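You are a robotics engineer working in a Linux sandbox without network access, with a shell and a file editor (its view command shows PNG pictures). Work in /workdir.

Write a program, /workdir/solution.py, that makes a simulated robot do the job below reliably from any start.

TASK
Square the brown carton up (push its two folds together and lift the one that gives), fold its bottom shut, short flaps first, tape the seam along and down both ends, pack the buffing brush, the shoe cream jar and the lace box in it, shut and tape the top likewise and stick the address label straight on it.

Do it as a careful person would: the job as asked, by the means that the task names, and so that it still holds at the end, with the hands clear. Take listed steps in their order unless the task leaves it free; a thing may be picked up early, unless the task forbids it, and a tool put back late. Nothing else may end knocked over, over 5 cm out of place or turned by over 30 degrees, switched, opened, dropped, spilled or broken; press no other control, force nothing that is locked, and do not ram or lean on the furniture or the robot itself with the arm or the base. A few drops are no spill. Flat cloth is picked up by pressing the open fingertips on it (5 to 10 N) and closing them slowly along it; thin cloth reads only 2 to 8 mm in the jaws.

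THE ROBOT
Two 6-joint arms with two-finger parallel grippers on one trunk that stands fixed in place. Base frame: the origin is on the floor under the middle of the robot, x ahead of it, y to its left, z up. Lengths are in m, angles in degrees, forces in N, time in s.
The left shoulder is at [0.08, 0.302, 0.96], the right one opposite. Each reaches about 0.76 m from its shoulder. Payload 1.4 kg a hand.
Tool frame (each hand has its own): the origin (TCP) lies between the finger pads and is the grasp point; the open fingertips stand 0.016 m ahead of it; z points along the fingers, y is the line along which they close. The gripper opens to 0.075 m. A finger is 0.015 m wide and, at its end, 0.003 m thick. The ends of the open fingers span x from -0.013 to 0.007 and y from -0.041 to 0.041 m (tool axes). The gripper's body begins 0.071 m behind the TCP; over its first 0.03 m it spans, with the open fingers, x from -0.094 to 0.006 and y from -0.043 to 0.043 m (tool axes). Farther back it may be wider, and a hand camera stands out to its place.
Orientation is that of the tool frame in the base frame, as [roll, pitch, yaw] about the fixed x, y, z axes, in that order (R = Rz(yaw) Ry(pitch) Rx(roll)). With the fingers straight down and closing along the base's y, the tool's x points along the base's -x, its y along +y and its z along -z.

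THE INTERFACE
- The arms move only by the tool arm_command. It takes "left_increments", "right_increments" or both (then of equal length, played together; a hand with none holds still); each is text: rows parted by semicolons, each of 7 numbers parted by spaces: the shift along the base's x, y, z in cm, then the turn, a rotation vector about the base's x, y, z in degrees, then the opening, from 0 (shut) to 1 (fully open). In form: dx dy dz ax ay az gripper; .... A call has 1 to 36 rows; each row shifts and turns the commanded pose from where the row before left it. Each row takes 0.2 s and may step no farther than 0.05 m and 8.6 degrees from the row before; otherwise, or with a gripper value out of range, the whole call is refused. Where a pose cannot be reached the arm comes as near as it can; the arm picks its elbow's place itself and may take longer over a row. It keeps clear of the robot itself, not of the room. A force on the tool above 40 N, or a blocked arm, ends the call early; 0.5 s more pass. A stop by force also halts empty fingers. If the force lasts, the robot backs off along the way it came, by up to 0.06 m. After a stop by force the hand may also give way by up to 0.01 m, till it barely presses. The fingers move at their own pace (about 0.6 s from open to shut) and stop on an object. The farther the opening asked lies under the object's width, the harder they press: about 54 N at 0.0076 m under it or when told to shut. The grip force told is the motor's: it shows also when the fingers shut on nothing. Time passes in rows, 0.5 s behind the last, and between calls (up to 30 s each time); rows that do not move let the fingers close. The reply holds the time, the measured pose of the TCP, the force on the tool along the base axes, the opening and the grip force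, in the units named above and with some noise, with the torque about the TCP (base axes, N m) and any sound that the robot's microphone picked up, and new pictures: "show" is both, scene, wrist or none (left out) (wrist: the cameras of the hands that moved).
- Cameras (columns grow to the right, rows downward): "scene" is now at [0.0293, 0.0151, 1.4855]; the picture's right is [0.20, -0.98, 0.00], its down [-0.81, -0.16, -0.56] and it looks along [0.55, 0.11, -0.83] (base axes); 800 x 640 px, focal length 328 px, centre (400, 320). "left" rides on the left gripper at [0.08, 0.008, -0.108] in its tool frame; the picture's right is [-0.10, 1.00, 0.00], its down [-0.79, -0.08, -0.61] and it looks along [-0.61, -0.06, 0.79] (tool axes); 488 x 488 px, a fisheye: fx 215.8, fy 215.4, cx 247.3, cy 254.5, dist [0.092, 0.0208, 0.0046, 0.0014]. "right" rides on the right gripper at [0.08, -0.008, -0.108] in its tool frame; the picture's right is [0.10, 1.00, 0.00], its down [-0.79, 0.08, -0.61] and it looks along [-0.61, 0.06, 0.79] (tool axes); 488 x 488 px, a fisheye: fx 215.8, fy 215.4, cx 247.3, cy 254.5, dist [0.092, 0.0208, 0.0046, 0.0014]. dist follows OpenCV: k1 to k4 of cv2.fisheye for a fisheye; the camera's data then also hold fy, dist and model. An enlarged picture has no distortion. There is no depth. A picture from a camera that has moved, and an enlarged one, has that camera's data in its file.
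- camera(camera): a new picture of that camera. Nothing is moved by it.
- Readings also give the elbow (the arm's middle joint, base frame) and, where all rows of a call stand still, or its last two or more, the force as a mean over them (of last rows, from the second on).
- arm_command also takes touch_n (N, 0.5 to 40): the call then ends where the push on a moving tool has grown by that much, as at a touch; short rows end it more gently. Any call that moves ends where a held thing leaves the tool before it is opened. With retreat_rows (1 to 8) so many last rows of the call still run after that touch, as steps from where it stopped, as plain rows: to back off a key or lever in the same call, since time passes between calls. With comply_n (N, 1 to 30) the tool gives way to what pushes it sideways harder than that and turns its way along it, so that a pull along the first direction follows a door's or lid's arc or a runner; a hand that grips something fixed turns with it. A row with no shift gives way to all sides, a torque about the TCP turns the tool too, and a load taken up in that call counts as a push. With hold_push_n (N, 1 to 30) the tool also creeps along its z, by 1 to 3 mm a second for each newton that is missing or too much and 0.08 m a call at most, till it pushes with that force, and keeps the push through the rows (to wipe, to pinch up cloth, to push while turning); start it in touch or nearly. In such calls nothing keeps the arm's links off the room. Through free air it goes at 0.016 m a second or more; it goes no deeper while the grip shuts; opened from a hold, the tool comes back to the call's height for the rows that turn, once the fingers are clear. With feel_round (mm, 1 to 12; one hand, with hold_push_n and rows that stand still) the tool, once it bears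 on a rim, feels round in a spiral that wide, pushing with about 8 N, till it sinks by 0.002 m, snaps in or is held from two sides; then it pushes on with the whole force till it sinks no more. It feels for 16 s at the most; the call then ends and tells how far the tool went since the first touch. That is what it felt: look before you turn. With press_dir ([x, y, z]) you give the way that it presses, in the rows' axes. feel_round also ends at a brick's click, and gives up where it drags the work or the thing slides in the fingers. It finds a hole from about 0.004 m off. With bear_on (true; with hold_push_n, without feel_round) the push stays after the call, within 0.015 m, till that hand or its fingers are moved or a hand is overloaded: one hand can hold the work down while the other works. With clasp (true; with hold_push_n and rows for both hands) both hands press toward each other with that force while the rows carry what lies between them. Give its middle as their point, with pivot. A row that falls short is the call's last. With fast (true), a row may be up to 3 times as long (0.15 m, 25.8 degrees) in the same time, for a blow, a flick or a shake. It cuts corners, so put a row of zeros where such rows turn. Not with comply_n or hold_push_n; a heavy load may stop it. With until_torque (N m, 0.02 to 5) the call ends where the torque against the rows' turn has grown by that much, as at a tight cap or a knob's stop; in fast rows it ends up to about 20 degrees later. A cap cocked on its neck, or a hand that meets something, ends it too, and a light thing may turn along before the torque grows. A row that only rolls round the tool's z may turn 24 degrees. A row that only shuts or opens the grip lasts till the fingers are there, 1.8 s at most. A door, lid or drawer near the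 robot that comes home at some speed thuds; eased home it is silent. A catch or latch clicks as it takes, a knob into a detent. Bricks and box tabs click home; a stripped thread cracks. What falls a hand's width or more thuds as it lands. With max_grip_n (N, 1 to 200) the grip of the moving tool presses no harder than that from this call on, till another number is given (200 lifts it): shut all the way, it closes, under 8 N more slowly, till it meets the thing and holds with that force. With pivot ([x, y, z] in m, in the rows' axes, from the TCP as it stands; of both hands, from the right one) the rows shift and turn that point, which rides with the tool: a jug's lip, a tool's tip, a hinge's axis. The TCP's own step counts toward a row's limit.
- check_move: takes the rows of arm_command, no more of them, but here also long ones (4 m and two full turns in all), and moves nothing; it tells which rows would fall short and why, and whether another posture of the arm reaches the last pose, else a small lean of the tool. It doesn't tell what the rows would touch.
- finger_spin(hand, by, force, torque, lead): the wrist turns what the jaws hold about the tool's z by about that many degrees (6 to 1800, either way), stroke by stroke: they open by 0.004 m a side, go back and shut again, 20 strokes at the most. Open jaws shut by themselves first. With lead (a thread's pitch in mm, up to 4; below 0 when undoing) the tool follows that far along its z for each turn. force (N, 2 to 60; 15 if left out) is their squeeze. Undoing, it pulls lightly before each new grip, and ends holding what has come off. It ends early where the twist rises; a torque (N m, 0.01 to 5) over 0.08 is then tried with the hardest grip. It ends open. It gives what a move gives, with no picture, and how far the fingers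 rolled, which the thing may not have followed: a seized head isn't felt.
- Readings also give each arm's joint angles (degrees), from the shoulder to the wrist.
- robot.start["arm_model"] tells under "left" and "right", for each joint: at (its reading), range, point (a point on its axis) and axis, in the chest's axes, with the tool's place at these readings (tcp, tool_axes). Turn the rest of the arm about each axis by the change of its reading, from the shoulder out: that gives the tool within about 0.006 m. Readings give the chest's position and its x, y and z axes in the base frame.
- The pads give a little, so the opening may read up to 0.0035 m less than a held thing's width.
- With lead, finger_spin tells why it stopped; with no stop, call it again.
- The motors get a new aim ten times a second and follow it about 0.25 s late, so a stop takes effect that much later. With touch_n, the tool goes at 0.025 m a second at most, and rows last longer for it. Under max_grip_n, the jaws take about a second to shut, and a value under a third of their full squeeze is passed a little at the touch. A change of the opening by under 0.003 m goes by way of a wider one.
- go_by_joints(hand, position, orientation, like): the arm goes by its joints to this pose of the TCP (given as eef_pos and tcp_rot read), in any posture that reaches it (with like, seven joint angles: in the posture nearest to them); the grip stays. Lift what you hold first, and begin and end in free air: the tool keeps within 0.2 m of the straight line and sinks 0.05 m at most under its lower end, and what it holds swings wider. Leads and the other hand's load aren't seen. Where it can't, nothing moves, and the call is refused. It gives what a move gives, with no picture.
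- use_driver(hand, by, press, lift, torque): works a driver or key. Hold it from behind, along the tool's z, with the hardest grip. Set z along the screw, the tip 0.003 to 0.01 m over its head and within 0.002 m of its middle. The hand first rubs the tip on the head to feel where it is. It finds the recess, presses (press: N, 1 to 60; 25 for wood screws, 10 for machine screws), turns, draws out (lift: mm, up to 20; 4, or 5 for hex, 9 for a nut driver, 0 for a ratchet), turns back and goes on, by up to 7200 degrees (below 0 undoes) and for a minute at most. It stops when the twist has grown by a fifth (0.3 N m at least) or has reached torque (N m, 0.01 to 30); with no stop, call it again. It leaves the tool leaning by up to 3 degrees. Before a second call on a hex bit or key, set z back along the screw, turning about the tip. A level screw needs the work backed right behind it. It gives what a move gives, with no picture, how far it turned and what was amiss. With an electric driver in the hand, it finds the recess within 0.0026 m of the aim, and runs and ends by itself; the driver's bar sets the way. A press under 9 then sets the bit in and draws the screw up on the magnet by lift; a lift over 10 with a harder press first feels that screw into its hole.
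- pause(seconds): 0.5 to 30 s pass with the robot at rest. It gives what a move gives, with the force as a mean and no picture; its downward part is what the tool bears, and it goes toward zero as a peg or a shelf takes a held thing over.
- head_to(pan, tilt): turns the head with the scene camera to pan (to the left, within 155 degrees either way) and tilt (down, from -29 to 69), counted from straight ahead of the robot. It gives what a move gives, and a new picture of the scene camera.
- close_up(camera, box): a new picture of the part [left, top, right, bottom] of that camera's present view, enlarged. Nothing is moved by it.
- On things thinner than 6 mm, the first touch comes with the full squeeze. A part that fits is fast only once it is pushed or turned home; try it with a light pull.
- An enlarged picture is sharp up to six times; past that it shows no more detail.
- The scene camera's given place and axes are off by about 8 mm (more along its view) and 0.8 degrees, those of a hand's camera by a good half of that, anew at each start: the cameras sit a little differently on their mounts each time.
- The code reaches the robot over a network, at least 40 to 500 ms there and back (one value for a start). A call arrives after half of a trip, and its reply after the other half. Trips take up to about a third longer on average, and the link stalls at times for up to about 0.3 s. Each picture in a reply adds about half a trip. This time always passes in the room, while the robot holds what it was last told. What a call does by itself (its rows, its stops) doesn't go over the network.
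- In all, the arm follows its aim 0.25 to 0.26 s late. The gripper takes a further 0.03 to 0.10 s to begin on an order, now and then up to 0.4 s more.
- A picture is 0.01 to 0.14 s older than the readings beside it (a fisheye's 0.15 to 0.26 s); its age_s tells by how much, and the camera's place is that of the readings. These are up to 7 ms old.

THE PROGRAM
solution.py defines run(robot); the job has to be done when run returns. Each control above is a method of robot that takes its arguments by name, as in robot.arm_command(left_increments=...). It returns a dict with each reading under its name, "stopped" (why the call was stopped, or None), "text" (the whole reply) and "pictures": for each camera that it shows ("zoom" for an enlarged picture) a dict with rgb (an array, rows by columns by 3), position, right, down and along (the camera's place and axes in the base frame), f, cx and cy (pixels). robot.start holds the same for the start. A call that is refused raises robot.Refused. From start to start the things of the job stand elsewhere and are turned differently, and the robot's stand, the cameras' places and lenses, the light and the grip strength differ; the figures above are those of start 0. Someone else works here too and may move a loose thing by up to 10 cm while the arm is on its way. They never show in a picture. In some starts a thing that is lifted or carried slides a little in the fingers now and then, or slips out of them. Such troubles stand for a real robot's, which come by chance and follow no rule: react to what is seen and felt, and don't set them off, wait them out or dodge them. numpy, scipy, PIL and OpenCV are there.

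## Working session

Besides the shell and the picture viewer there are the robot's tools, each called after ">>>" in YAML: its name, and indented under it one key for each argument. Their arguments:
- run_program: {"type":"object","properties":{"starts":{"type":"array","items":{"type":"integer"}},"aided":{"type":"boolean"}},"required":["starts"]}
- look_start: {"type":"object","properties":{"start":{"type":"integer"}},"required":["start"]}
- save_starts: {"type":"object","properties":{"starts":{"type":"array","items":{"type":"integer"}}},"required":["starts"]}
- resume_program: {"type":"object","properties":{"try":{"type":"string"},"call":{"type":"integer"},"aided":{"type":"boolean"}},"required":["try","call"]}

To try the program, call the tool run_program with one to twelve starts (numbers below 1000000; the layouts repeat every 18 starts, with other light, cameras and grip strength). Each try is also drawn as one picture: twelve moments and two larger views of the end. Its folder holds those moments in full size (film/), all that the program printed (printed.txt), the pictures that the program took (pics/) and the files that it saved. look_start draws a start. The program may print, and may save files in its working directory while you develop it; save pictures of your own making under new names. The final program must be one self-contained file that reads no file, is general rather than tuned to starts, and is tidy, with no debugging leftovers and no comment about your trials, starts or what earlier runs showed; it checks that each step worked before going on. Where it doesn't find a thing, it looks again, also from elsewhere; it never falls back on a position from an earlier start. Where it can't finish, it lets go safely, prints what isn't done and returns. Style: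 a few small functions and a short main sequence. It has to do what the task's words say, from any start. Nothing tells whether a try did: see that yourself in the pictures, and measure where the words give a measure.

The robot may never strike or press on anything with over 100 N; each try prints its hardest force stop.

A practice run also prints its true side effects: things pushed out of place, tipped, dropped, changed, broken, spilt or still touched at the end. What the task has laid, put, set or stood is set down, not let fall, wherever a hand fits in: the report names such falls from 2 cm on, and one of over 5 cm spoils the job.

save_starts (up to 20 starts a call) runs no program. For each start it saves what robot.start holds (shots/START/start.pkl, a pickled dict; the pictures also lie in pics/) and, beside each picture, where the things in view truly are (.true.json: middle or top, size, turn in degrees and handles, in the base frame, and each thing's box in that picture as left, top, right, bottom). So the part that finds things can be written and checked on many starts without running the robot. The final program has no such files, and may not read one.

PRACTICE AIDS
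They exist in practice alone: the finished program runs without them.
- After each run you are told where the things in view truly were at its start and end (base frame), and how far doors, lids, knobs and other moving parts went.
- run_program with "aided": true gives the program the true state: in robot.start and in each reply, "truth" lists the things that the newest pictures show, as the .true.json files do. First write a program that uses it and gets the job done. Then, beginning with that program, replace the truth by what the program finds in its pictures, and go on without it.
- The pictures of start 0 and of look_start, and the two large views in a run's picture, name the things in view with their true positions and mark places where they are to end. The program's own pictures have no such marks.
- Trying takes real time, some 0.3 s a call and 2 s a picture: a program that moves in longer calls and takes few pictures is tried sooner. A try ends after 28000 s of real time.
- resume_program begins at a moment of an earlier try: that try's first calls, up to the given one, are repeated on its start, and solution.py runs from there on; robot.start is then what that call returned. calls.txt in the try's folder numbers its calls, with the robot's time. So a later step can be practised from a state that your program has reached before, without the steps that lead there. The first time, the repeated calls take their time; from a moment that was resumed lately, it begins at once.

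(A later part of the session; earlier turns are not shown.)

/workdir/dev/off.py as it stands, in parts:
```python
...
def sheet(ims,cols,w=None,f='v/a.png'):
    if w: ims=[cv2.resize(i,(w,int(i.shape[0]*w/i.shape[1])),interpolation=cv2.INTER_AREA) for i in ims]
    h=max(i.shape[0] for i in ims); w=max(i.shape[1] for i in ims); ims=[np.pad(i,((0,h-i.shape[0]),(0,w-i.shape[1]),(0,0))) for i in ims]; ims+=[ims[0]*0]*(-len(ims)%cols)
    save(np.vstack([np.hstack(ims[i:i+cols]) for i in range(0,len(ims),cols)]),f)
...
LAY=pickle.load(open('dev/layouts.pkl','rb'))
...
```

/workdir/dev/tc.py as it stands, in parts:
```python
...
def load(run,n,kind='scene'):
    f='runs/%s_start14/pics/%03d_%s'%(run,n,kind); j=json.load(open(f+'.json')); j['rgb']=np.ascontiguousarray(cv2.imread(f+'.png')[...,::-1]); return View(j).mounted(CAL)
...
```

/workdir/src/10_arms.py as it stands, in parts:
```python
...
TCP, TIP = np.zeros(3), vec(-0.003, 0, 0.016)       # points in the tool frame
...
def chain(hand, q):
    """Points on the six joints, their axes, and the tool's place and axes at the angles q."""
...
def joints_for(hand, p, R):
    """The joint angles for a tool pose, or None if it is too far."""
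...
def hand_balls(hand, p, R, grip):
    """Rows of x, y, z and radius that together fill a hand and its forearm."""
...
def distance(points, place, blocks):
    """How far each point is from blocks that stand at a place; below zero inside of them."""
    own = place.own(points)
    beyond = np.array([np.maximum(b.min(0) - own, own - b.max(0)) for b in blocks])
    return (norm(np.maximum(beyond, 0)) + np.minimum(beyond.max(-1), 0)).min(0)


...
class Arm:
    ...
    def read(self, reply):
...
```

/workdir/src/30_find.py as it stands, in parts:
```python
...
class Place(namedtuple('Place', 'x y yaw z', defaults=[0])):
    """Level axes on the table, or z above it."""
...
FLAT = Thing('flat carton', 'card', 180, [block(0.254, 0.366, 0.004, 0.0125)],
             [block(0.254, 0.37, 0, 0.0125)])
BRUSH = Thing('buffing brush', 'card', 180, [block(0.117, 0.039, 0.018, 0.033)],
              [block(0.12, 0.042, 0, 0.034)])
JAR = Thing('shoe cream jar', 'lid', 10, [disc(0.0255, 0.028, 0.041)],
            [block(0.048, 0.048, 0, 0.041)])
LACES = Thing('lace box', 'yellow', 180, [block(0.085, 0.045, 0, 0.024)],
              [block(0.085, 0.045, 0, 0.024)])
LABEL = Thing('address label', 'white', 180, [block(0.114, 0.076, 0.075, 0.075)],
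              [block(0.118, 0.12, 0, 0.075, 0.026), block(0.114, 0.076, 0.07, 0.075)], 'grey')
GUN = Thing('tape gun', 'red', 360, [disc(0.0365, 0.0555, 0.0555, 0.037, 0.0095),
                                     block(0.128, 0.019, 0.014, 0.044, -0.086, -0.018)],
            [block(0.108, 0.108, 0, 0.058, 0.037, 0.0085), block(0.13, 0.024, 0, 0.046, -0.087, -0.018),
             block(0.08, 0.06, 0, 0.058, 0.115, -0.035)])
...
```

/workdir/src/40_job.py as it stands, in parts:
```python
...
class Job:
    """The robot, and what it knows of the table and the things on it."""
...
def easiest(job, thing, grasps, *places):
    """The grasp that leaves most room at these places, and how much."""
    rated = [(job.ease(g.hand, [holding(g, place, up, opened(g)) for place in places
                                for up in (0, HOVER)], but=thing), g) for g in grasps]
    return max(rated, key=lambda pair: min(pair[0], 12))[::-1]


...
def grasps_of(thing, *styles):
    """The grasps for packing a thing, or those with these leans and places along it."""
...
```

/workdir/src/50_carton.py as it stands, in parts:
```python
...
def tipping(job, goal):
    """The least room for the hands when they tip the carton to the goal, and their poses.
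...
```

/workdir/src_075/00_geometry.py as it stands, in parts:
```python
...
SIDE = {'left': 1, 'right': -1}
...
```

```bash
cd /workdir; cat dev/off.py dev/dry.py dev/mont.py; tail -5 runs/076_start12/calls.txt | cut -c1-300; head -c 1500 runs/076_start12/printed.txt
```

```text
import os,glob,pickle,json,sys,time; os.chdir('/workdir')
for f in sorted(glob.glob('src/*.py')): exec(compile(open(f).read(),f,'exec'))
np.set_printoptions(precision=4,suppress=True,linewidth=200)
def save(im,f='v/a.png'): cv2.imwrite(f,np.ascontiguousarray(im[...,::-1]))
def sheet(ims,cols,w=None,f='v/a.png'):
    if w: ims=[cv2.resize(i,(w,int(i.shape[0]*w/i.shape[1])),interpolation=cv2.INTER_AREA) for i in ims]
    h=max(i.shape[0] for i in ims); w=max(i.shape[1] for i in ims); ims=[np.pad(i,((0,h-i.shape[0]),(0,w-i.shape[1]),(0,0))) for i in ims]; ims+=[ims[0]*0]*(-len(ims)%cols)
    save(np.vstack([np.hstack(ims[i:i+cols]) for i in range(0,len(ims),cols)]),f)
def survey_of(d):
    S=pickle.load(open(d+'/survey.pkl','rb')); return [View(*v) for v in S['views']],S['truth']
def true_flat(T):
    w=T['back wall']; a=-vec(*w['axis'][:2],0); l=np.cross(Z,a); return vec(*w['pivot'][:2],TABLE)+l*0.185,bearing(a)
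RUNS=sorted(glob.glob('runs/070_*'),key=lambda s:int(s.split('start')[1]))
LAY=pickle.load(open('dev/layouts.pkl','rb'))
def layout(d): return LAY[int(d.split('start')[1])%18]
def start_truth(d):
    T=dict(survey_of(d)[1]); T.update({k:t for k,t in layout(d).items() if isinstance(t,dict)})
    n=int(d.split('start')[1])%18
    T.setdefault('red tape gun',dict(centre=[0.548,-0.384,0.769],yaw=12) if n==6 else dict(centre=[0.439,-0.327,0.769],yaw=10)); return T
def pic(f):
    j=json.load(open(f[:-4]+'.json')); j=j.get('camera',j) if isinstance(j.get('camera'),dict) else j
    j['rgb']=cv2.imread(f)[...,::-1].copy(); return j
def fake_job(n):
    L=LAY[n]; job=Job.__new__(Job); job.held={}; job.homes={}; job.carton=None; job.turns=0; job.lean=-88; job.folds=[0]*4
    def P(k,turn=0,period=180):
        t=L[k]; return Place(*t['centre'][:2],wrap(t['yaw']+turn,period))
    job.places={JAR:P('shoe cream jar',0,10),BRUSH:P('buffing brush'),LACES:P('lace box'),FLAT:Place(*L['flat'][0],L['flat'][1])}
    job.places[GUN]=P('red tape gun',0,360) if 'red tape gun' in L else Place(0.548,-0.384,12)
    if 'label feeder' in L: f=P('label feeder',90); job.places[LABEL]=Place(*f.at(-0.026)[:2],f.yaw)
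    else:
        d=[d for d in RUNS if int(d.split('start')[1])==n]; t=d and survey_of(d[0])[1].get('address label'); job.places[LABEL]=Place(*t['centre'][:2],wrap(t['yaw']+90,180)) if t else Place(0.63,0.27,0)
    job.front,_,job.right_edge,job.left_edge=L['table']
    if n==12: job.front,job.right_edge,job.left_edge=0.19,-0.6,0.6
    if job.left_edge<0.5: job.left_edge=0.55
    plan(job); return job
def num(f): return int(f.split('/')[-1].split('_')[0])
def pics(run,kind): return sorted(glob.glob('runs/%s/pics/*_%s.png'%(run,kind)),key=num)
def state(run): return pickle.load(open(sorted(glob.glob('runs/%s/state*.pkl'%run))[-1],'rb'))
def scene_sight(run,f):
    st=state(run); return Sight(View(pic(f)).mounted(st['mounts']['scene']),st['job']['blue'])
def draw(S,parts,col=(0,255,0),im=None):
    im=S.view.rgb.copy() if im is None else im
    for p in parts: cv2.polylines(im,[cv2.convexHull(np.int32(S.view.project(p)))],True,col,1)
    return im
# kinematic dry run of all layouts: margins and clearances
exec(open('/workdir/dev/off.py').read())
import inspect
G=globals(); REC={}; CUR=dict(job=None,step='')
class FakeRobot:
    Refused=Exception
def where():
    names=[(f.function,f.lineno) for f in inspect.stack(0) if f.filename.startswith('src/') and f.filename[4:6] in('40','50','60','70')]
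    return '%s:%d'%names[0]+('<'+names[1][0] if len(names)>1 else '')
def note(kind,val,limit,txt=''):
    if val<limit:
        k=(CUR['step'],kind,where()); 
        if val<REC.get(k,(99,))[0]: REC[k]=(val,txt)
def fread(a,reply):
    pass
_cmd=Arm.command
def fcmd(a):
    r=_cmd(a); job=CUR['job']; p=a.p-a.R@a.point(); a.true_p,a.true_R,a.true_q=p,a.R,a.q; a.gap=a.grip*OPENING
    held=job.held.get(a.hand)
    if held: a.gap=held[1].width
    note('give '+a.hand[0],1000*(0.11-norm(r[0]-p)),0)
    q=a.q; m=np.minimum(q-LIMITS[:,0],LIMITS[:,1]-q); note('limit '+a.hand[0],m.min(),1.5,'J%d'%(m.argmin()+1)); note('straight '+a.hand[0],q[2]-14,8)
    balls=hand_balls(a.hand,p,a.R,max(a.grip,a.gap/OPENING)); a.balls=balls
    for t,pl in job.places.items():
        if t is FLAT or t is CUR.get('but') or t in [h[0] for h in job.held.values()]: continue
        d=distance(balls[:,:3],pl,t.bulk)-balls[:,3]; note('near %s %s'%(a.hand[0],t.name.split()[-1]),1000*d.min(),6,'b%d'%d.argmin())
    o=job.bot.arms[OTHER[a.hand]]
    if hasattr(o,'balls'): note('hands',1000*(norm(balls[:,None,:3]-o.balls[None,:,:3])-balls[:,3,None]-o.balls[None,:,3]).min(),8)
    if job.carton is not None and job.turns%2:
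        c=job.carton._replace(z=0); note('carton '+a.hand[0],1000*(distance(balls[8:,:3],c,[block(2*HALF_WIDTH,2*HALF_LENGTH,0,job.carton.z)])-balls[8:,3]).min(),3 if 'pack' not in CUR['step'] else -99)
    if job.carton is not None and where().startswith(('tip_over','slide','pack','tape','stick','square','pick','hover','take_label')) and any(f.function=='travel' for f in inspect.stack(0)):
        c=job.carton._replace(z=0); up=job.turns%2; top=(job.carton.z+FLAP*(job.folds[0]<80)) if up else 2*HALF_WIDTH
        note('travel '+a.hand[0],1000*(distance(balls[:,:3],c,[block(2*HALF_WIDTH if up else 0.254,2*HALF_LENGTH,0,top)])-balls[:,3]).min(),10)
    if held:
        th,g=held; R=a.R@g.R.T; pts=p+(np.vstack(th.bulk)-g.p)@R.T
        if th is GUN and job.carton and job.turns%2 and where().startswith(('tape','put','cut','hover','take')): note('gun-carton',1000*distance(pts,job.carton._replace(z=0),[block(2*HALF_WIDTH,2*HALF_LENGTH,0,job.carton.z)]).min(),30)
        for t,pl in job.places.items():
            if t is not FLAT and t is not th: note('load %s-%s'%(th.name.split()[-1],t.name.split()[-1]),1000*distance(pts,pl,t.bulk).min(),3)
    return r
Arm.command=fcmd
Bot.send=lambda *a,**k: None; Bot.pause=lambda *a,**k: None; Bot.heard=lambda *a: False
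def require(c,msg):
    if not c and ('reach' in msg): raise Failed(msg)
def carton_near(job):
    if job.carton is None: return
    parts=np.vstack(job.carton_parts((*job.carton[:3],*(job.folds if job.turns%2 else [0]))))
    for t,pl in job.places.items():
        if t is not FLAT and t not in [h[0] for h in job.held.values()]: note('carton-'+t.name.split()[-1],1000*distance(parts,pl,t.bulk).min(),12)
Job.see_carton=lambda j,*a,**k: (carton_near(j),(None,vec(0,0,0,0)))[1]
Job.find=lambda j,t,*a,**k: j.places[t]
Taper.see_gun=lambda t,**k: setattr(t,'ray',unit(vec(.6,-.3,-.7)))
def look_down(job,hand,thing): return job.places[thing]
def see_flat(job):
    f=job.places[FLAT]
    if CUR.get('dragged'):
        g=job.flat_spot; f=job.places[FLAT]=Place(g.x,g.y,f.yaw+np.clip(g.yaw-f.yaw,-25,25))
    CUR['dragged']=1; out=f.placed(np.array([(x,y,0.006) for x in np.linspace(-.127,.127,9) for y in np.linspace(-.185,.185,13)]))
    for t,pl in job.places.items():
        if t is not FLAT: note('flat-'+t.name.split()[-1],1000*distance(out,pl,t.bulk).min(),5)
    return f
def wrapbut(name,which):
    old=G[name]
    def new(job,*a,**k):
        keep=CUR.get('but'); CUR['but']=which(job,*a); r=old(job,*a,**k); CUR['but']=keep; return r
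    G[name]=new
wrapbut('pick',lambda j,t,*a:t); wrapbut('put',lambda j,h,*a:j.held[h][0]); wrapbut('take_label',lambda j:LABEL)
_put=put
def put(job,hand,place):
    if CUR['step'].startswith(('make room','lay the tape')): MOVES.append('%s>(%.0f %.0f %.0f)'%(job.held[hand][0].name.split()[-1],place.x*1e3,place.y*1e3,place.yaw))
    return _put(job,hand,place)
def fake_bot():
    b=Bot.__new__(Bot); b.arms={}
    for h in SIDE:
        p,R=tool_pose(h,READY); b.arms[h]=Arm(h,{h+'_eef_pos':p,h+'_tcp_rot':Rotation.from_matrix(R).as_euler('xyz',degrees=True),h+'_finger_gap':0.075,h+'_grip_force':0,h+'_joint angles':np.insert(READY,2,0)})
    b.left,b.right=b.arms.values(); return b
def crack(bot,along,_c=crack):
    bot.right.p=bot.right.p-along*0.025; bot.right.true_p=bot.right.p-bot.right.R@bot.right.point(); _c(bot,along)
def see_tipped(job,goal):
    job.turns+=1; job.folds=[0]*4; job.carton=goal._replace(z=HINGES[job.turns]); carton_near(job)
    if goal!=job.turning_spot: MOVES.append('tip%d>(%.0f %.0f)'%(job.turns,goal.y*1e3,goal.yaw))
_slide=slide
def slide(job,goal):
    if 'stand' in CUR['step'] or 'side' in CUR['step']: MOVES.append('slide%d'%job.turns)
    _slide(job,goal)
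args=sys.argv[1:]; first,last=(int(x) for x in args[0].split(':')) if args else (1,99)
ALL={}
for n in ([int(a) for a in args[1:]] or range(18)):
    job=fake_job(n); job.bot=fake_bot(); job.bot.places=job.places; CUR.update(job=job,dragged=0); REC.clear(); MOVES=[]; t0=time.time(); fail=''
    for i,(name,step,*a) in list(enumerate(STEPS))[1:last]:
        CUR['step']=name
        if i==first: REC.clear()
        try: step(job,*a)
        except Failed as e:
            import traceback; fail='FAILED %s %s %s'%(name,e,[(f.name,f.lineno) for f in traceback.extract_tb(e.__traceback__) if f.filename[4:6] in('40','50','60','70')]); break
    print(n,'flat %.0f %.0f'%(job.flat_spot.x*1e3,job.flat_spot.y*1e3),' '.join(MOVES),'%.0fs'%(time.time()-t0),fail)
    for k,v in REC.items(): ALL.setdefault(k,[]).append('%d:%.0f%s'%(n,*v))
for k,v in ALL.items(): print(k,' '.join(v))
import sys,glob,re
from PIL import Image,ImageDraw
# mont.py RUN pattern cols width [from] [to]; scene pictures are cropped to the work area
run=sorted(glob.glob('/workdir/runs/%s*'%sys.argv[1]))[-1] if sys.argv[1]!='-' else sorted(glob.glob('/workdir/runs/*'),key=lambda s:int(s.split('/')[-1].split('_')[0]))[-1]
fs=sorted((f for f in glob.glob(run+'/pics/*.png') if re.search(sys.argv[2],f.split('/')[-1])),key=lambda f:int(f.split('/')[-1].split('_')[0]))
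cols=int(sys.argv[3]);w=int(sys.argv[4])
a=int(sys.argv[5]) if len(sys.argv)>5 else 0; b=int(sys.argv[6]) if len(sys.argv)>6 else None
fs=fs[a:b]
ims=[Image.open(f).convert('RGB') for f in fs]; ims=[i.crop((200,130,600,450)) if 'scene' in f else i for i,f in zip(ims,fs)]
ims=[i.resize((w,i.height*w//i.width),Image.LANCZOS) for i in ims]
h=max(i.height for i in ims)
M=Image.new('RGB',(cols*w,h*((len(ims)+cols-1)//cols)))
for i,(im,f) in enumerate(zip(ims,fs)):
    ImageDraw.Draw(im).text((3,3),f.split('/')[-1][:-4],fill=(255,255,0)); M.paste(im,((i%cols)*w,(i//cols)*h))
M.save('/workdir/v/m.png'); print(run,len(fs),M.size)
451 795.0 s arm_command
452 795.9 s arm_command
453 797.1 s arm_command
454 798.2 s arm_command
455 799.4 s arm_command
Trouble: stopped in row 1 (left hand): the force on the tool passed its limit at 51 N (the readings are from after the stop); the commanded pose is now the measured one.
Trouble: stopped in row 1 (left hand): the force on the tool passed its limit at 47 N (the readings are from after the stop); the commanded pose is now the measured one.
Trouble: stopped in row 1 (left hand): the force on the tool passed its limit at 40 N (the readings are from after the stop); the commanded pose is now the measured one.
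Trouble: a pose was out of reach.
Trouble: stopped in row 4 (left hand): the arm was blocked (forearm on something outside); the commanded pose is now the measured one.
Trouble: the carton does not look as it should.
Trouble: the carton does not look as it should.
GAVE UP 14 lay it on its side
```

```bash
cd /workdir; python3 - <<'P'
exec(open('dev/off.py').read())
ims=[cv2.imread('runs/076_start12/film/'+f)[...,::-1] for f in ('05_235s.png','06_349s.png','09_741s.png','10_772s.png')]
sheet(ims,2,700)
print(LAY[12].keys())
for k,v in LAY[12].items(): print(k,v if not isinstance(v,dict) else {a:b for a,b in v.items() if a in('centre','size','yaw')})
P
grep 'locate address\|locate buffing\|locate lace' runs/076_start12/log.txt | head -20
```

```text
dict_keys(['table', 'flat', 'red tape gun', 'label feeder', 'buffing brush', 'lace box', 'shoe cream jar'])
table (np.float64(0.06903083039358283), np.float64(19.75), np.float64(-0.911791984646068), np.float64(-0.46220764153030297))
flat (array([ 0.387, -0.015]), np.float64(-0.0))
red tape gun {'centre': [0.411, -0.301, 0.769], 'size': [0.307, 0.125, 0.058], 'yaw': 10.0}
label feeder {'centre': [0.508, 0.285, 0.777], 'size': [0.12, 0.118, 0.075], 'yaw': -90.0}
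buffing brush {'centre': [0.393, 0.254, 0.757], 'size': [0.12, 0.042, 0.034], 'yaw': 100.0}
lace box {'centre': [0.283, 0.348, 0.752], 'size': [0.085, 0.045, 0.024], 'yaw': 100.0}
shoe cream jar {'centre': [0.425, -0.432, 0.76], 'size': [0.052, 0.052, 0.041], 'yaw': 83.0}
[103 t164]   locate buffing brush  (393 257 -80) 0.97 0.00 true (393 254 100) z757 tilt 0
[104 t164]   locate buffing brush  (393 257 -80) 0.97 0.00 true (393 254 100) z757 tilt 0
[104 t164]   locate lace box  (283 353 -79) 0.93 0.00 true (283 348 100) z752 tilt 0
[105 t164]   locate lace box  (282 353 -80) 0.93 0.00 true (283 348 100) z752 tilt 0
[105 t164]   locate address label  (486 289 0) 0.94 0.02 true (482 285 -90) z815 tilt 0
[106 t164]   locate address label  (483 289 -0) 0.83 0.07 true (482 285 -90) z815 tilt 0
[149 t252]   locate buffing brush wrist (414 330 -80) 0.97 0.00 true (414 327 101) z757 tilt 0
[155 t258]   locate buffing brush wrist (414 331 -80) 0.90 0.00 true (414 327 101) z757 tilt 0
[164 t268]   locate buffing brush wrist (413 332 -80) 0.88 0.00 true (414 327 101) z757 tilt 0
[182 t295]   locate buffing brush wrist (414 328 -80) 0.84 0.00 true (414 327 101) z757 tilt 0
```

View /workdir/v/a.png

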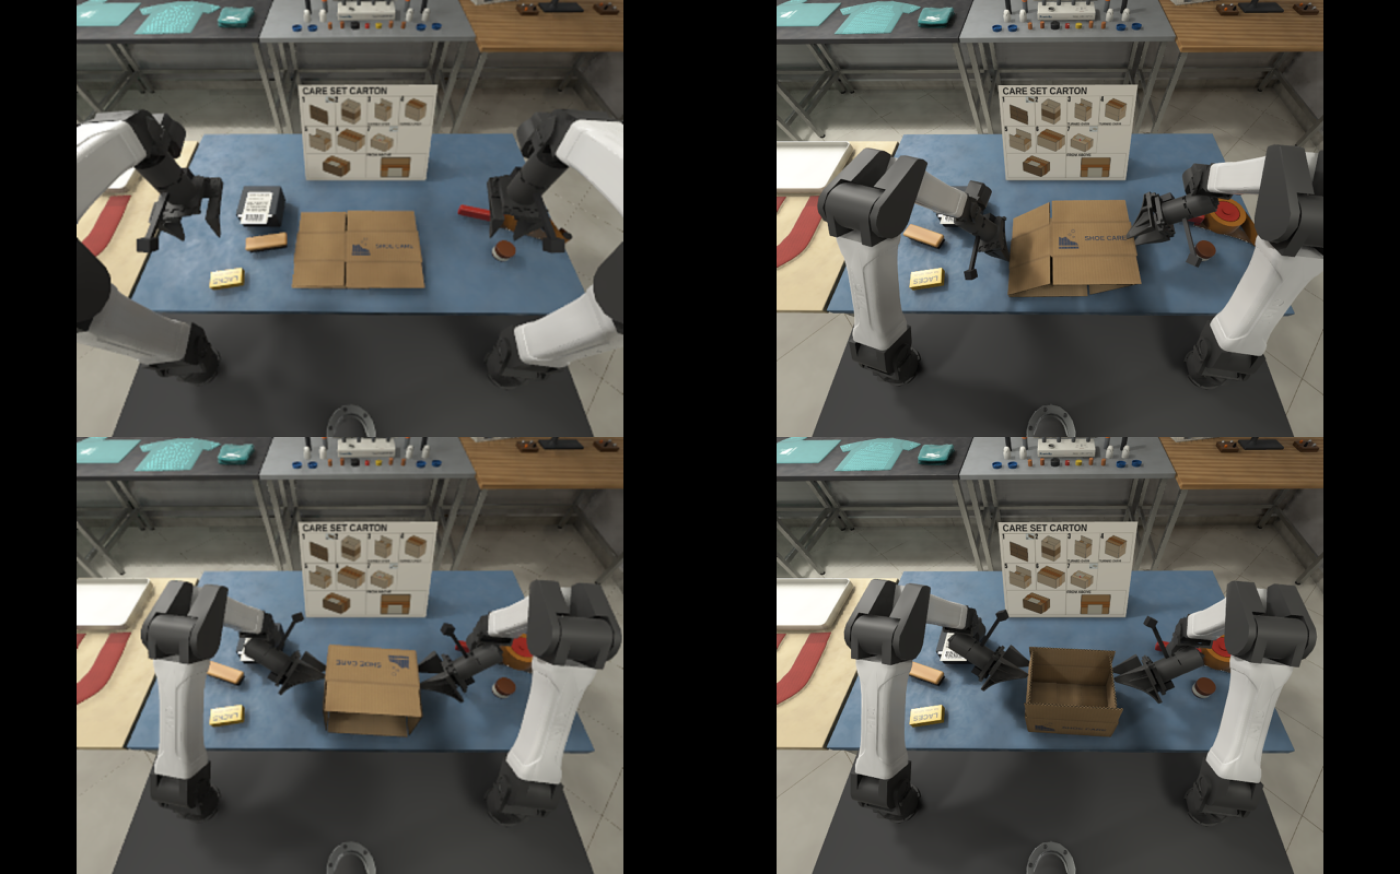

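```bash
cd /workdir; cat >> dev/off.py <<'P'
def job_at(run,i):
    def rich(x): return Place(*x[1:]) if isinstance(x,tuple) and len(x)==5 and isinstance(x[0],str) else {k:rich(v) for k,v in x.items()} if isinstance(x,dict) else x
    st=rich(pickle.load(open('runs/%s/state%02d.pkl'%(run,i),'rb'))); job=Job.__new__(Job); vars(job).update(st['job']); job.held={}
    job.places={t:st['places'][t.name] for t in(FLAT,GUN,JAR,BRUSH,LACES,LABEL) if t.name in st['places']}; job.homes={}; job.st=st; return job
P
python3 - <<'P'
exec(open('dev/off.py').read())
job=job_at('076_start12',14); print(job.places[LABEL],job.places[BRUSH],job.carton,job.turning_spot)
job.carton=Place(0.362,-0.046,0,0.1765)
e,pose,goal=tipping(job,job.turning_spot); print(e)
for h in SIDE:
  for m in ((0,),(0.5,0.018),(1,0.018),(1,-0.003)):
    w=pose(h,*m); p=w['p']-w['R']@TIP; q=joints_for(h,p,w['R']); pts=chain(h,q)[0]; b=hand_balls(h,p,w['R'],0.9)
    d=distance(b[:,:3],job.places[LABEL],LABEL.bulk)-b[:,3]
    print(h,m,q.round(),'elbow',pts[2],'wrist',pts[3],'knuckle',pts[4],'%.3f'%d.min(),d.argmin())
job=job_at('076_start1',1); job.places[JAR]=Place(0.572,-0.526,-3); print(job.places,job.gun_stand,job.right_edge)
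print(sorted(round(easiest(job,JAR,[g],job.places[JAR])[1],1) for g in grasps_of(JAR,(0,0),(20,0),(-20,0)))[-10:])
P
grep -v calibrate runs/076_start7/log.txt | cut -c1-200 | sed -n '15,75p'
```

```text
Place(x=np.float64(0.48325000000000035), y=np.float64(0.2886250000000009), yaw=np.float64(-0.25), z=0) Place(x=np.float64(0.41500000000000015), y=np.float64(0.39000000000000007), yaw=np.float64(-110.0), z=0) Place(x=np.float64(0.3615), y=np.float64(-0.0465), yaw=np.float64(-0.5), z=0.1765) Place(x=0.36, y=-0.045, yaw=0, z=0)
6.0315195103713535
left (0,) [ 14.  26. 158. -63.  47. 105.] elbow [0.1922 0.2667 1.197 ] wrist [0.2344 0.256  0.9485] knuckle [0.2962 0.2404 0.911 ] 0.085 8
left (0.5, 0.018) [ 12.  12. 133.  14.  38. 112.] elbow [0.1354 0.2844 1.2178] wrist [0.3201 0.2462 1.0502] knuckle [0.3456 0.2409 0.9809] 0.096 6
left (1, 0.018) [ 10.  45. 104.  58.  30. 108.] elbow [0.2628 0.2655 1.1477] wrist [0.4374 0.2357 0.9681] knuckle [0.404  0.2414 0.9023] 0.045 15
left (1, -0.003) [ 10.  48. 104.  55.  30. 108.] elbow [0.2732 0.2637 1.1366] wrist [0.4374 0.2357 0.9471] knuckle [0.404  0.2414 0.8813] 0.025 15
right (0,) [ -8.  31. 160. -70.  28.  86.] elbow [ 0.2155 -0.3222  1.1856] wrist [ 0.2241 -0.3235  0.9335] knuckle [ 0.2867 -0.3324  0.8951] 0.404 4
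right (0.5, 0.018) [ -7.  11. 135.  24.  33.  81.] elbow [ 0.1295 -0.3083  1.2192] wrist [ 0.3145 -0.3304  1.0492] knuckle [ 0.3276 -0.3319  0.9764] 0.408 0
right (1, 0.018) [ -5.  41. 109.  61.  38.  85.] elbow [ 0.2539 -0.3186  1.1579] wrist [ 0.4266 -0.3351  0.9748] knuckle [ 0.3881 -0.3314  0.9118] 0.392 0
right (1, -0.003) [ -5.  45. 109.  58.  38.  85.] elbow [ 0.2653 -0.3197  1.1471] wrist [ 0.4266 -0.3351  0.9538] knuckle [ 0.3881 -0.3314  0.8908] 0.391 0
{Thing(name='flat carton', colour='card', period=180, parts=[array([[-0.127 , -0.183 ,  0.004 ],
       [-0.127 , -0.183 ,  0.0125],
       [-0.127 ,  0.    ,  0.004 ],
       [-0.127 ,  0.    ,  0.0125],
       [-0.127 ,  0.183 ,  0.004 ],
       [-0.127 ,  0.183 ,  0.0125],
       [ 0.    , -0.183 ,  0.004 ],
       [ 0.    , -0.183 ,  0.0125],
       [ 0.    ,  0.    ,  0.004 ],
       [ 0.    ,  0.    ,  0.0125],
       [ 0.    ,  0.183 ,  0.004 ],
       [ 0.    ,  0.183 ,  0.0125],
       [ 0.127 , -0.183 ,  0.004 ],
       [ 0.127 , -0.183 ,  0.0125],
       [ 0.127 ,  0.    ,  0.004 ],
       [ 0.127 ,  0.    ,  0.0125],
       [ 0.127 ,  0.183 ,  0.004 ],
       [ 0.127 ,  0.183 ,  0.0125]])], bulk=[array([[-0.127 , -0.185 ,  0.    ],
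       [-0.127 , -0.185 ,  0.0125],
       [-0.127 ,  0.    ,  0.    ],
       [-0.127 ,  0.    ,  0.0125],
       [-0.127 ,  0.185 ,  0.    ],
       [-0.127 ,  0.185 ,  0.0125],
       [ 0.    , -0.185 ,  0.    ],
       [ 0.    , -0.185 ,  0.0125],
       [ 0.    ,  0.    ,  0.    ],
       [ 0.    ,  0.    ,  0.0125],
       [ 0.    ,  0.185 ,  0.    ],
       [ 0.    ,  0.185 ,  0.0125],
       [ 0.127 , -0.185 ,  0.    ],
       [ 0.127 , -0.185 ,  0.0125],
       [ 0.127 ,  0.    ,  0.    ],
       [ 0.127 ,  0.    ,  0.0125],
       [ 0.127 ,  0.185 ,  0.    ],
       [ 0.127 ,  0.185 ,  0.0125]])], ground='table'): Place(x=np.float64(0.4243750000000003), y=np.float64(-0.0688749999999994), yaw=np.float64(24.75), z=0), Thing(name='tape gun', colour='red', period=360, parts=[array([[ 0.0735,  0.0095,  0.0555],
       [ 0.0735,  0.0095,  0.0555],
       [ 0.0723,  0.0189,  0.0555],
       [ 0.0723,  0.0189,  0.0555],
       [ 0.0686,  0.0277,  0.0555],
       [ 0.0686,  0.0277,  0.0555],
       [ 0.0628,  0.0353,  0.0555],
       [ 0.0628,  0.0353,  0.0555],
       [ 0.0553,  0.0411,  0.0555],
       [ 0.0553,  0.0411,  0.0555],
       [ 0.0464,  0.0448,  0.0555],
       [ 0.0464,  0.0448,  0.0555],
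       [ 0.037 ,  0.046 ,  0.0555],
       [ 0.037 ,  0.046 ,  0.0555],
       [ 0.0276,  0.0448,  0.0555],
       [ 0.0276,  0.0448,  0.0555],
       [ 0.0188,  0.0411,  0.0555],
       [ 0.0188,  0.0411,  0.0555],
       [ 0.0112,  0.0353,  0.0555],
       [ 0.0112,  0.0353,  0.0555],
       [ 0.0054,  0.0277,  0.0555],
       [ 0.0054,  0.0277,  0.0555],
       [ 0.0017,  0.0189,  0.0555],
       [ 0.0017,  0.0189,  0.0555],
       [ 0.0005,  0.0095,  0.0555],
       [ 0.0005,  0.0095,  0.0555],
       [ 0.0017,  0.0001,  0.0555],
       [ 0.0017,  0.0001,  0.0555],
       [ 0.0054, -0.0088,  0.0555],
       [ 0.0054, -0.0088,  0.0555],
       [ 0.0112, -0.0163,  0.0555],
       [ 0.0112, -0.0163,  0.0555],
       [ 0.0187, -0.0221,  0.0555],
       [ 0.0187, -0.0221,  0.0555],
       [ 0.0276, -0.0258,  0.0555],
       [ 0.0276, -0.0258,  0.0555],
       [ 0.037 , -0.027 ,  0.0555],
       [ 0.037 , -0.027 ,  0.0555],
       [ 0.0464, -0.0258,  0.0555],
       [ 0.0464, -0.0258,  0.0555],
       [ 0.0553, -0.0221,  0.0555],
       [ 0.0553, -0.0221,  0.0555],
       [ 0.0628, -0.0163,  0.0555],
       [ 0.0628, -0.0163,  0.0555],
       [ 0.0686, -0.0088,  0.0555],
       [ 0.0686, -0.0088,  0.0555],
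       [ 0.0723,  0.0001,  0.0555],
       [ 0.0723,  0.0001,  0.0555]]), array([[-0.15  , -0.0275,  0.014 ],
       [-0.15  , -0.0275,  0.044 ],
       [-0.15  , -0.018 ,  0.014 ],
       [-0.15  , -0.018 ,  0.044 ],
       [-0.15  , -0.0085,  0.014 ],
       [-0.15  , -0.0085,  0.044 ],
       [-0.086 , -0.0275,  0.014 ],
       [-0.086 , -0.0275,  0.044 ],
       [-0.086 , -0.018 ,  0.014 ],
       [-0.086 , -0.018 ,  0.044 ],
       [-0.086 , -0.0085,  0.014 ],
       [-0.086 , -0.0085,  0.044 ],
       [-0.022 , -0.0275,  0.014 ],
       [-0.022 , -0.0275,  0.044 ],
       [-0.022 , -0.018 ,  0.014 ],
       [-0.022 , -0.018 ,  0.044 ],
       [-0.022 , -0.0085,  0.014 ],
       [-0.022 , -0.0085,  0.044 ]])], bulk=[array([[-0.017 , -0.0455,  0.    ],
       [-0.017 , -0.0455,  0.058 ],
       [-0.017 ,  0.0085,  0.    ],
       [-0.017 ,  0.0085,  0.058 ],
       [-0.017 ,  0.0625,  0.    ],
       [-0.017 ,  0.0625,  0.058 ],
       [ 0.037 , -0.0455,  0.    ],
       [ 0.037 , -0.0455,  0.058 ],
       [ 0.037 ,  0.0085,  0.    ],
       [ 0.037 ,  0.0085,  0.058 ],
       [ 0.037 ,  0.0625,  0.    ],
       [ 0.037 ,  0.0625,  0.058 ],
       [ 0.091 , -0.0455,  0.    ],
       [ 0.091 , -0.0455,  0.058 ],
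       [ 0.091 ,  0.0085,  0.    ],
       [ 0.091 ,  0.0085,  0.058 ],
       [ 0.091 ,  0.0625,  0.    ],
       [ 0.091 ,  0.0625,  0.058 ]]), array([[-0.152, -0.03 ,  0.   ],
       [-0.152, -0.03 ,  0.046],
       [-0.152, -0.018,  0.   ],
       [-0.152, -0.018,  0.046],
       [-0.152, -0.006,  0.   ],
       [-0.152, -0.006,  0.046],
       [-0.087, -0.03 ,  0.   ],
       [-0.087, -0.03 ,  0.046],
       [-0.087, -0.018,  0.   ],
       [-0.087, -0.018,  0.046],
       [-0.087, -0.006,  0.   ],
       [-0.087, -0.006,  0.046],
       [-0.022, -0.03 ,  0.   ],
       [-0.022, -0.03 ,  0.046],
       [-0.022, -0.018,  0.   ],
       [-0.022, -0.018,  0.046],
       [-0.022, -0.006,  0.   ],
       [-0.022, -0.006,  0.046]]), array([[ 0.075, -0.065,  0.   ],
       [ 0.075, -0.065,  0.058],
       [ 0.075, -0.035,  0.   ],
       [ 0.075, -0.035,  0.058],
       [ 0.075, -0.005,  0.   ],
       [ 0.075, -0.005,  0.058],
       [ 0.115, -0.065,  0.   ],
       [ 0.115, -0.065,  0.058],
       [ 0.115, -0.035,  0.   ],
       [ 0.115, -0.035,  0.058],
       [ 0.115, -0.005,  0.   ],
       [ 0.115, -0.005,  0.058],
       [ 0.155, -0.065,  0.   ],
       [ 0.155, -0.065,  0.058],
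       [ 0.155, -0.035,  0.   ],
       [ 0.155, -0.035,  0.058],
       [ 0.155, -0.005,  0.   ],
       [ 0.155, -0.005,  0.058]])], ground='table'): Place(x=np.float64(0.4378750000000003), y=np.float64(-0.33274999999999966), yaw=np.float64(0.25), z=0), Thing(name='shoe cream jar', colour='lid', period=10, parts=[array([[ 0.0255,  0.    ,  0.028 ],
       [ 0.0255,  0.    ,  0.041 ],
       [ 0.0246,  0.0066,  0.028 ],
       [ 0.0246,  0.0066,  0.041 ],
       [ 0.0221,  0.0127,  0.028 ],
       [ 0.0221,  0.0127,  0.041 ],
       [ 0.018 ,  0.018 ,  0.028 ],
       [ 0.018 ,  0.018 ,  0.041 ],
       [ 0.0128,  0.0221,  0.028 ],
       [ 0.0128,  0.0221,  0.041 ],
       [ 0.0066,  0.0246,  0.028 ],
       [ 0.0066,  0.0246,  0.041 ],
       [ 0.    ,  0.0255,  0.028 ],
       [ 0.    ,  0.0255,  0.041 ],
       [-0.0066,  0.0246,  0.028 ],
       [-0.0066,  0.0246,  0.041 ],
       [-0.0127,  0.0221,  0.028 ],
       [-0.0127,  0.0221,  0.041 ],
       [-0.018 ,  0.018 ,  0.028 ],
       [-0.018 ,  0.018 ,  0.041 ],
       [-0.0221,  0.0127,  0.028 ],
       [-0.0221,  0.0127,  0.041 ],
       [-0.0246,  0.0066,  0.028 ],
       [-0.0246,  0.0066,  0.041 ],
       [-0.0255,  0.    ,  0.028 ],
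       [-0.0255,  0.    ,  0.041 ],
       [-0.0246, -0.0066,  0.028 ],
       [-0.0246, -0.0066,  0.041 ],
       [-0.0221, -0.0128,  0.028 ],
       [-0.0221, -0.0128,  0.041 ],
       [-0.018 , -0.018 ,  0.028 ],
       [-0.018 , -0.018 ,  0.041 ],
       [-0.0128, -0.0221,  0.028 ],
       [-0.0128, -0.0221,  0.041 ],
       [-0.0066, -0.0246,  0.028 ],
       [-0.0066, -0.0246,  0.041 ],
       [-0.    , -0.0255,  0.028 ],
       [-0.    , -0.0255,  0.041 ],
       [ 0.0066, -0.0246,  0.028 ],
       [ 0.0066, -0.0246,  0.041 ],
       [ 0.0128, -0.0221,  0.028 ],
       [ 0.0128, -0.0221,  0.041 ],
       [ 0.018 , -0.018 ,  0.028 ],
       [ 0.018 , -0.018 ,  0.041 ],
       [ 0.0221, -0.0128,  0.028 ],
       [ 0.0221, -0.0128,  0.041 ],
       [ 0.0246, -0.0066,  0.028 ],
       [ 0.0246, -0.0066,  0.041 ]])], bulk=[array([[-0.024, -0.024,  0.   ],
       [-0.024, -0.024,  0.041],
       [-0.024,  0.   ,  0.   ],
       [-0.024,  0.   ,  0.041],
       [-0.024,  0.024,  0.   ],
       [-0.024,  0.024,  0.041],
       [ 0.   , -0.024,  0.   ],
       [ 0.   , -0.024,  0.041],
       [ 0.   ,  0.   ,  0.   ],
       [ 0.   ,  0.   ,  0.041],
       [ 0.   ,  0.024,  0.   ],
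       [ 0.   ,  0.024,  0.041],
       [ 0.024, -0.024,  0.   ],
       [ 0.024, -0.024,  0.041],
       [ 0.024,  0.   ,  0.   ],
       [ 0.024,  0.   ,  0.041],
       [ 0.024,  0.024,  0.   ],
       [ 0.024,  0.024,  0.041]])], ground='table'): Place(x=0.572, y=-0.526, yaw=-3, z=0), Thing(name='buffing brush', colour='card', period=180, parts=[array([[-0.0585, -0.0195,  0.018 ],
       [-0.0585, -0.0195,  0.033 ],
       [-0.0585,  0.    ,  0.018 ],
       [-0.0585,  0.    ,  0.033 ],
       [-0.0585,  0.0195,  0.018 ],
       [-0.0585,  0.0195,  0.033 ],
       [ 0.    , -0.0195,  0.018 ],
       [ 0.    , -0.0195,  0.033 ],
       [ 0.    ,  0.    ,  0.018 ],
       [ 0.    ,  0.    ,  0.033 ],
       [ 0.    ,  0.0195,  0.018 ],
       [ 0.    ,  0.0195,  0.033 ],
       [ 0.0585, -0.0195,  0.018 ],
       [ 0.0585, -0.0195,  0.033 ],
       [ 0.0585,  0.    ,  0.018 ],
       [ 0.0585,  0.    ,  0.033 ],
       [ 0.0585,  0.0195,  0.018 ],
       [ 0.0585,  0.0195,  0.033 ]])], bulk=[array([[-0.06 , -0.021,  0.   ],
       [-0.06 , -0.021,  0.034],
       [-0.06 ,  0.   ,  0.   ],
       [-0.06 ,  0.   ,  0.034],
       [-0.06 ,  0.021,  0.   ],
       [-0.06 ,  0.021,  0.034],
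       [ 0.   , -0.021,  0.   ],
       [ 0.   , -0.021,  0.034],
       [ 0.   ,  0.   ,  0.   ],
       [ 0.   ,  0.   ,  0.034],
       [ 0.   ,  0.021,  0.   ],
       [ 0.   ,  0.021,  0.034],
       [ 0.06 , -0.021,  0.   ],
       [ 0.06 , -0.021,  0.034],
       [ 0.06 ,  0.   ,  0.   ],
       [ 0.06 ,  0.   ,  0.034],
       [ 0.06 ,  0.021,  0.   ],
       [ 0.06 ,  0.021,  0.034]])], ground='table'): Place(x=np.float64(0.3603750000000002), y=np.float64(0.18025000000000083), yaw=np.float64(0.5), z=0), Thing(name='lace box', colour='yellow', period=180, parts=[array([[-0.0425, -0.0225,  0.    ],
       [-0.0425, -0.0225,  0.024 ],
       [-0.0425,  0.    ,  0.    ],
       [-0.0425,  0.    ,  0.024 ],
       [-0.0425,  0.0225,  0.    ],
       [-0.0425,  0.0225,  0.024 ],
       [ 0.    , -0.0225,  0.    ],
       [ 0.    , -0.0225,  0.024 ],
       [ 0.    ,  0.    ,  0.    ],
       [ 0.    ,  0.    ,  0.024 ],
       [ 0.    ,  0.0225,  0.    ],
       [ 0.    ,  0.0225,  0.024 ],
       [ 0.0425, -0.0225,  0.    ],
       [ 0.0425, -0.0225,  0.024 ],
       [ 0.0425,  0.    ,  0.    ],
       [ 0.0425,  0.    ,  0.024 ],
       [ 0.0425,  0.0225,  0.    ],
       [ 0.0425,  0.0225,  0.024 ]])], bulk=[array([[-0.0425, -0.0225,  0.    ],
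       [-0.0425, -0.0225,  0.024 ],
       [-0.0425,  0.    ,  0.    ],
       [-0.0425,  0.    ,  0.024 ],
       [-0.0425,  0.0225,  0.    ],
       [-0.0425,  0.0225,  0.024 ],
       [ 0.    , -0.0225,  0.    ],
       [ 0.    , -0.0225,  0.024 ],
       [ 0.    ,  0.    ,  0.    ],
       [ 0.    ,  0.    ,  0.024 ],
       [ 0.    ,  0.0225,  0.    ],
       [ 0.    ,  0.0225,  0.024 ],
       [ 0.0425, -0.0225,  0.    ],
       [ 0.0425, -0.0225,  0.024 ],
       [ 0.0425,  0.    ,  0.    ],
       [ 0.0425,  0.    ,  0.024 ],
       [ 0.0425,  0.0225,  0.    ],
       [ 0.0425,  0.0225,  0.024 ]])], ground='table'): Place(x=np.float64(0.3313750000000002), y=np.float64(0.304625000000001), yaw=np.float64(35.0), z=0), Thing(name='address label', colour='white', period=180, parts=[array([[-0.057, -0.038,  0.075],
       [-0.057, -0.038,  0.075],
       [-0.057,  0.   ,  0.075],
       [-0.057,  0.   ,  0.075],
       [-0.057,  0.038,  0.075],
       [-0.057,  0.038,  0.075],
       [ 0.   , -0.038,  0.075],
       [ 0.   , -0.038,  0.075],
       [ 0.   ,  0.   ,  0.075],
       [ 0.   ,  0.   ,  0.075],
       [ 0.   ,  0.038,  0.075],
       [ 0.   ,  0.038,  0.075],
       [ 0.057, -0.038,  0.075],
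       [ 0.057, -0.038,  0.075],
       [ 0.057,  0.   ,  0.075],
       [ 0.057,  0.   ,  0.075],
       [ 0.057,  0.038,  0.075],
       [ 0.057,  0.038,  0.075]])], bulk=[array([[-0.033, -0.06 ,  0.   ],
       [-0.033, -0.06 ,  0.075],
       [-0.033,  0.   ,  0.   ],
       [-0.033,  0.   ,  0.075],
       [-0.033,  0.06 ,  0.   ],
       [-0.033,  0.06 ,  0.075],
       [ 0.026, -0.06 ,  0.   ],
       [ 0.026, -0.06 ,  0.075],
       [ 0.026,  0.   ,  0.   ],
       [ 0.026,  0.   ,  0.075],
       [ 0.026,  0.06 ,  0.   ],
       [ 0.026,  0.06 ,  0.075],
       [ 0.085, -0.06 ,  0.   ],
       [ 0.085, -0.06 ,  0.075],
       [ 0.085,  0.   ,  0.   ],
       [ 0.085,  0.   ,  0.075],
       [ 0.085,  0.06 ,  0.   ],
       [ 0.085,  0.06 ,  0.075]]), array([[-0.057, -0.038,  0.07 ],
       [-0.057, -0.038,  0.075],
       [-0.057,  0.   ,  0.07 ],
       [-0.057,  0.   ,  0.075],
       [-0.057,  0.038,  0.07 ],
       [-0.057,  0.038,  0.075],
       [ 0.   , -0.038,  0.07 ],
       [ 0.   , -0.038,  0.075],
       [ 0.   ,  0.   ,  0.07 ],
       [ 0.   ,  0.   ,  0.075],
       [ 0.   ,  0.038,  0.07 ],
       [ 0.   ,  0.038,  0.075],
       [ 0.057, -0.038,  0.07 ],
       [ 0.057, -0.038,  0.075],
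       [ 0.057,  0.   ,  0.07 ],
       [ 0.057,  0.   ,  0.075],
       [ 0.057,  0.038,  0.07 ],
       [ 0.057,  0.038,  0.075]])], ground='grey'): Place(x=np.float64(0.49600000000000033), y=np.float64(0.2940000000000009), yaw=np.float64(15.5), z=0)} Place(x=0.495, y=-0.48, yaw=-105, z=0) -0.6339999999999999
[-99, -99, np.float64(-52.0), np.float64(-51.5), np.float64(-50.3), np.float64(-49.7), np.float64(-28.7), np.float64(-26.8), np.float64(-5.9), np.float64(-4.1)]
[107 t205]       . survey:922 l 304 330 970 lag -1 1 -1 g75 | r 288 -332 973 lag 1 -0 1 g75
[107 t205] == 1 make room on the right real 239
[108 t209]       . hover:978 r 470 -397 860 lag 1 2 -1 g75
[109 t210]       . hover:979 r 468 -397 825 lag 3 1 -1 g75
[110 t211]       . look_down:966 r 471 -395 822 lag 0 -0 2 g75
[112 t212]   locate shoe cream jar wrist None None true (468 -390 88) z760 tilt 0
[113 t214]       . hover:986 r 471 -395 855 lag -0 -0 4 g75
[114 t214]   locate shoe cream jar  (471 -395 3) 0.92 0.00 true (468 -390 88) z760 tilt 0
[115 t216]       . hover:978 r 471 -395 856 lag 0 -0 3 g75
[116 t218]       . hover:979 r 470 -395 822 lag 1 0 2 g75
[117 t219]       . look_down:966 r 470 -395 822 lag 1 -0 2 g75
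[119 t220]   locate shoe cream jar wrist None None true (468 -390 88) z760 tilt 0
[120 t223]       . take:994 r 470 -394 762 lag 1 -1 2 g75
[121 t224]       . take:995 r 469 -394 761 lag 1 -0 3 g75
[122 t227]       . take:996 r 469 -394 761 lag 1 -1 3 g50
[124 t230]       . take:1002 r 469 -394 853 lag 1 -1 6 g50
[124 t230]   picked shoe cream jar gap 0.0502
[125 t232]       . put:1039 r 383 -391 782 lag 2 1 2 g50
[126 t233]       . put:1040 r 384 -390 782 lag 1 -0 2 g50
[127 t235]       . put:1043 r 383 -388 761 lag 2 -2 1 g50
[128 t236]       . release:1032 r 382 -389 758 lag 3 -1 4 g75
[129 t237]       . release:1033 r 382 -388 757 lag 3 -2 5 g75
[130 t239]       . put:1046 r 386 -389 855 lag -1 -1 4 g75
[130 t239]   put (385 -390 -0)
[130 t239] == 2 lay the tape gun ready real 272
[131 t242]       . hover:978 r 395 -288 857 lag 2 1 5 g48
[132 t243]       . hover:979 r 397 -288 823 lag 0 1 4 g48
[133 t244]       . look_down:966 r 396 -287 822 lag 1 -0 5 g48
[135 t246]   locate tape gun wrist (440 -265 1) 0.92 0.00 true (441 -264 1) z769 tilt 0
[136 t248]       . take:994 r 392 -284 764 lag 2 -0 3 g48
[137 t249]       . take:995 r 390 -284 764 lag 3 -0 3 g48
[138 t251]       . take:996 r 390 -285 764 lag 3 0 3 g22
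[140 t254]       . take:1002 r 400 -283 865 lag -7 -1 -3 g22
[140 t254]   picked tape gun gap 0.0217
[141 t260]       . put:1039 r 495 -453 809 lag -5 23 -22 g22
[142 t261]       . put:1040 r 495 -449 803 lag -5 19 -16 g22
[143 t262]       . put:1043 r 496 -440 779 lag -6 10 -14 g22
[144 t264]       . release:1032 r 490 -424 756 lag 0 -6 9 g48
[145 t265]       . release:1033 r 490 -424 756 lag 0 -6 9 g48
[146 t267]       . put:1046 r 487 -414 839 lag 3 -16 23 g48
[146 t267]   put (495 -480 -105)
[147 t272]       . move_gun:1120 r 287 -317 962 lag 2 -14 13 g48
[148 t272]   locate tape gun  None None true (490 -501 -100) z769 tilt 0
[149 t274]       . whole_table:849 l 303 330 969 lag 1 1 0 g75 | r 287 -317 962 lag 2 -15 13 g48
[150 t278]       . whole_table:849 l 120 570 971 lag 0 -1 -0 g75 | r 120 -563 961 lag -14 -8 14 g48
[152 t282]       . whole_table:851 l 306 330 970 lag -2 1 -0 g75 | r 288 -318 962 lag 1 -14 13 g48
[152 t282]   locate tape gun  (493 -507 -101) 0.92 0.00 true (490 -501 -100) z769 tilt 0
[152 t282] FAILED ('the tape gun is not where it was put',) [('<module>', 74), ('run', 1922), ('carry_out', 1805), ('park_gun', 1731), ('move_gun', 1121)]
[152 t282]  l 306 330 970 lag -2 1 -0 | r 288 -318 962 lag 1 -14 13
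[153 t282] Kw:178
[154 t284]       . back_off:1776 r 288 -319 962 lag -0 1 -0 g48
[155 t286]       . back_off:1777 r 290 -321 999 lag -1 -0 1 g48
[156 t287]       . back_off:1776 l 306 330 970 lag -0 -0 -0 g75
[157 t288]       . back_off:1777 l 305 331 999 lag 1 -1 1 g75
[158 t290]       . retire:1790 r 290 -335 975 lag -1 3 -1 g48
[159 t291]       . retire:1790 l 306 331 972 lag -3 -0 -2 g75
[160 t295]       . hover:978 r 482 -457 863 lag 2 -1 -1 g48
[161 t297]       . hover:979 r 482 -457 827 lag 3 -0 -0 g48
[162 t298]       . look_down:966 r 484 -456 825 lag 0 -1 2 g48
[164 t299]   locate tape gun wrist (490 -325 79) 0.99 0.00 true (490 -501 -100) z769 tilt 0
[165 t301]       . hover:986 r 482 -456 855 lag 3 -1 7 g48
```

```bash
cd /workdir; echo "Thing.__repr__=lambda t:t.name" >> dev/off.py; ls runs/076_start7/film; python3 - <<'P'
exec(open('dev/off.py').read())
fs=sorted(glob.glob('runs/076_start7/film/*'))
ims=[cv2.imread(f)[...,::-1] for f in fs if 225<int(f.split('_')[-1][:-5])<300][:2]
ims=[i[150:,500:] for i in ims]
a=cv2.imread('runs/076_start12/film/09_741s.png')[...,::-1]; print(a.shape); 
ims.append(cv2.resize(a[200:450,200:520],None,fx=2.5,fy=2.5,interpolation=cv2.INTER_CUBIC))
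sheet(ims,3)
P
grep -n "14[0-6] " runs/076_start7/calls.txt | head
```

```text
00_0s.png
01_23s.png
02_50s.png
03_75s.png
04_99s.png
05_129s.png
06_157s.png
07_195s.png
08_246s.png
09_299s.png
10_373s.png
11_440s.png
(400, 640, 3)
140:140 254.1 s arm_command
141:141 259.9 s arm_command
142:142 261.0 s arm_command
143:143 262.5 s arm_command
144:144 263.9 s arm_command
145:145 265.0 s arm_command
146:146 267.0 s arm_command
```

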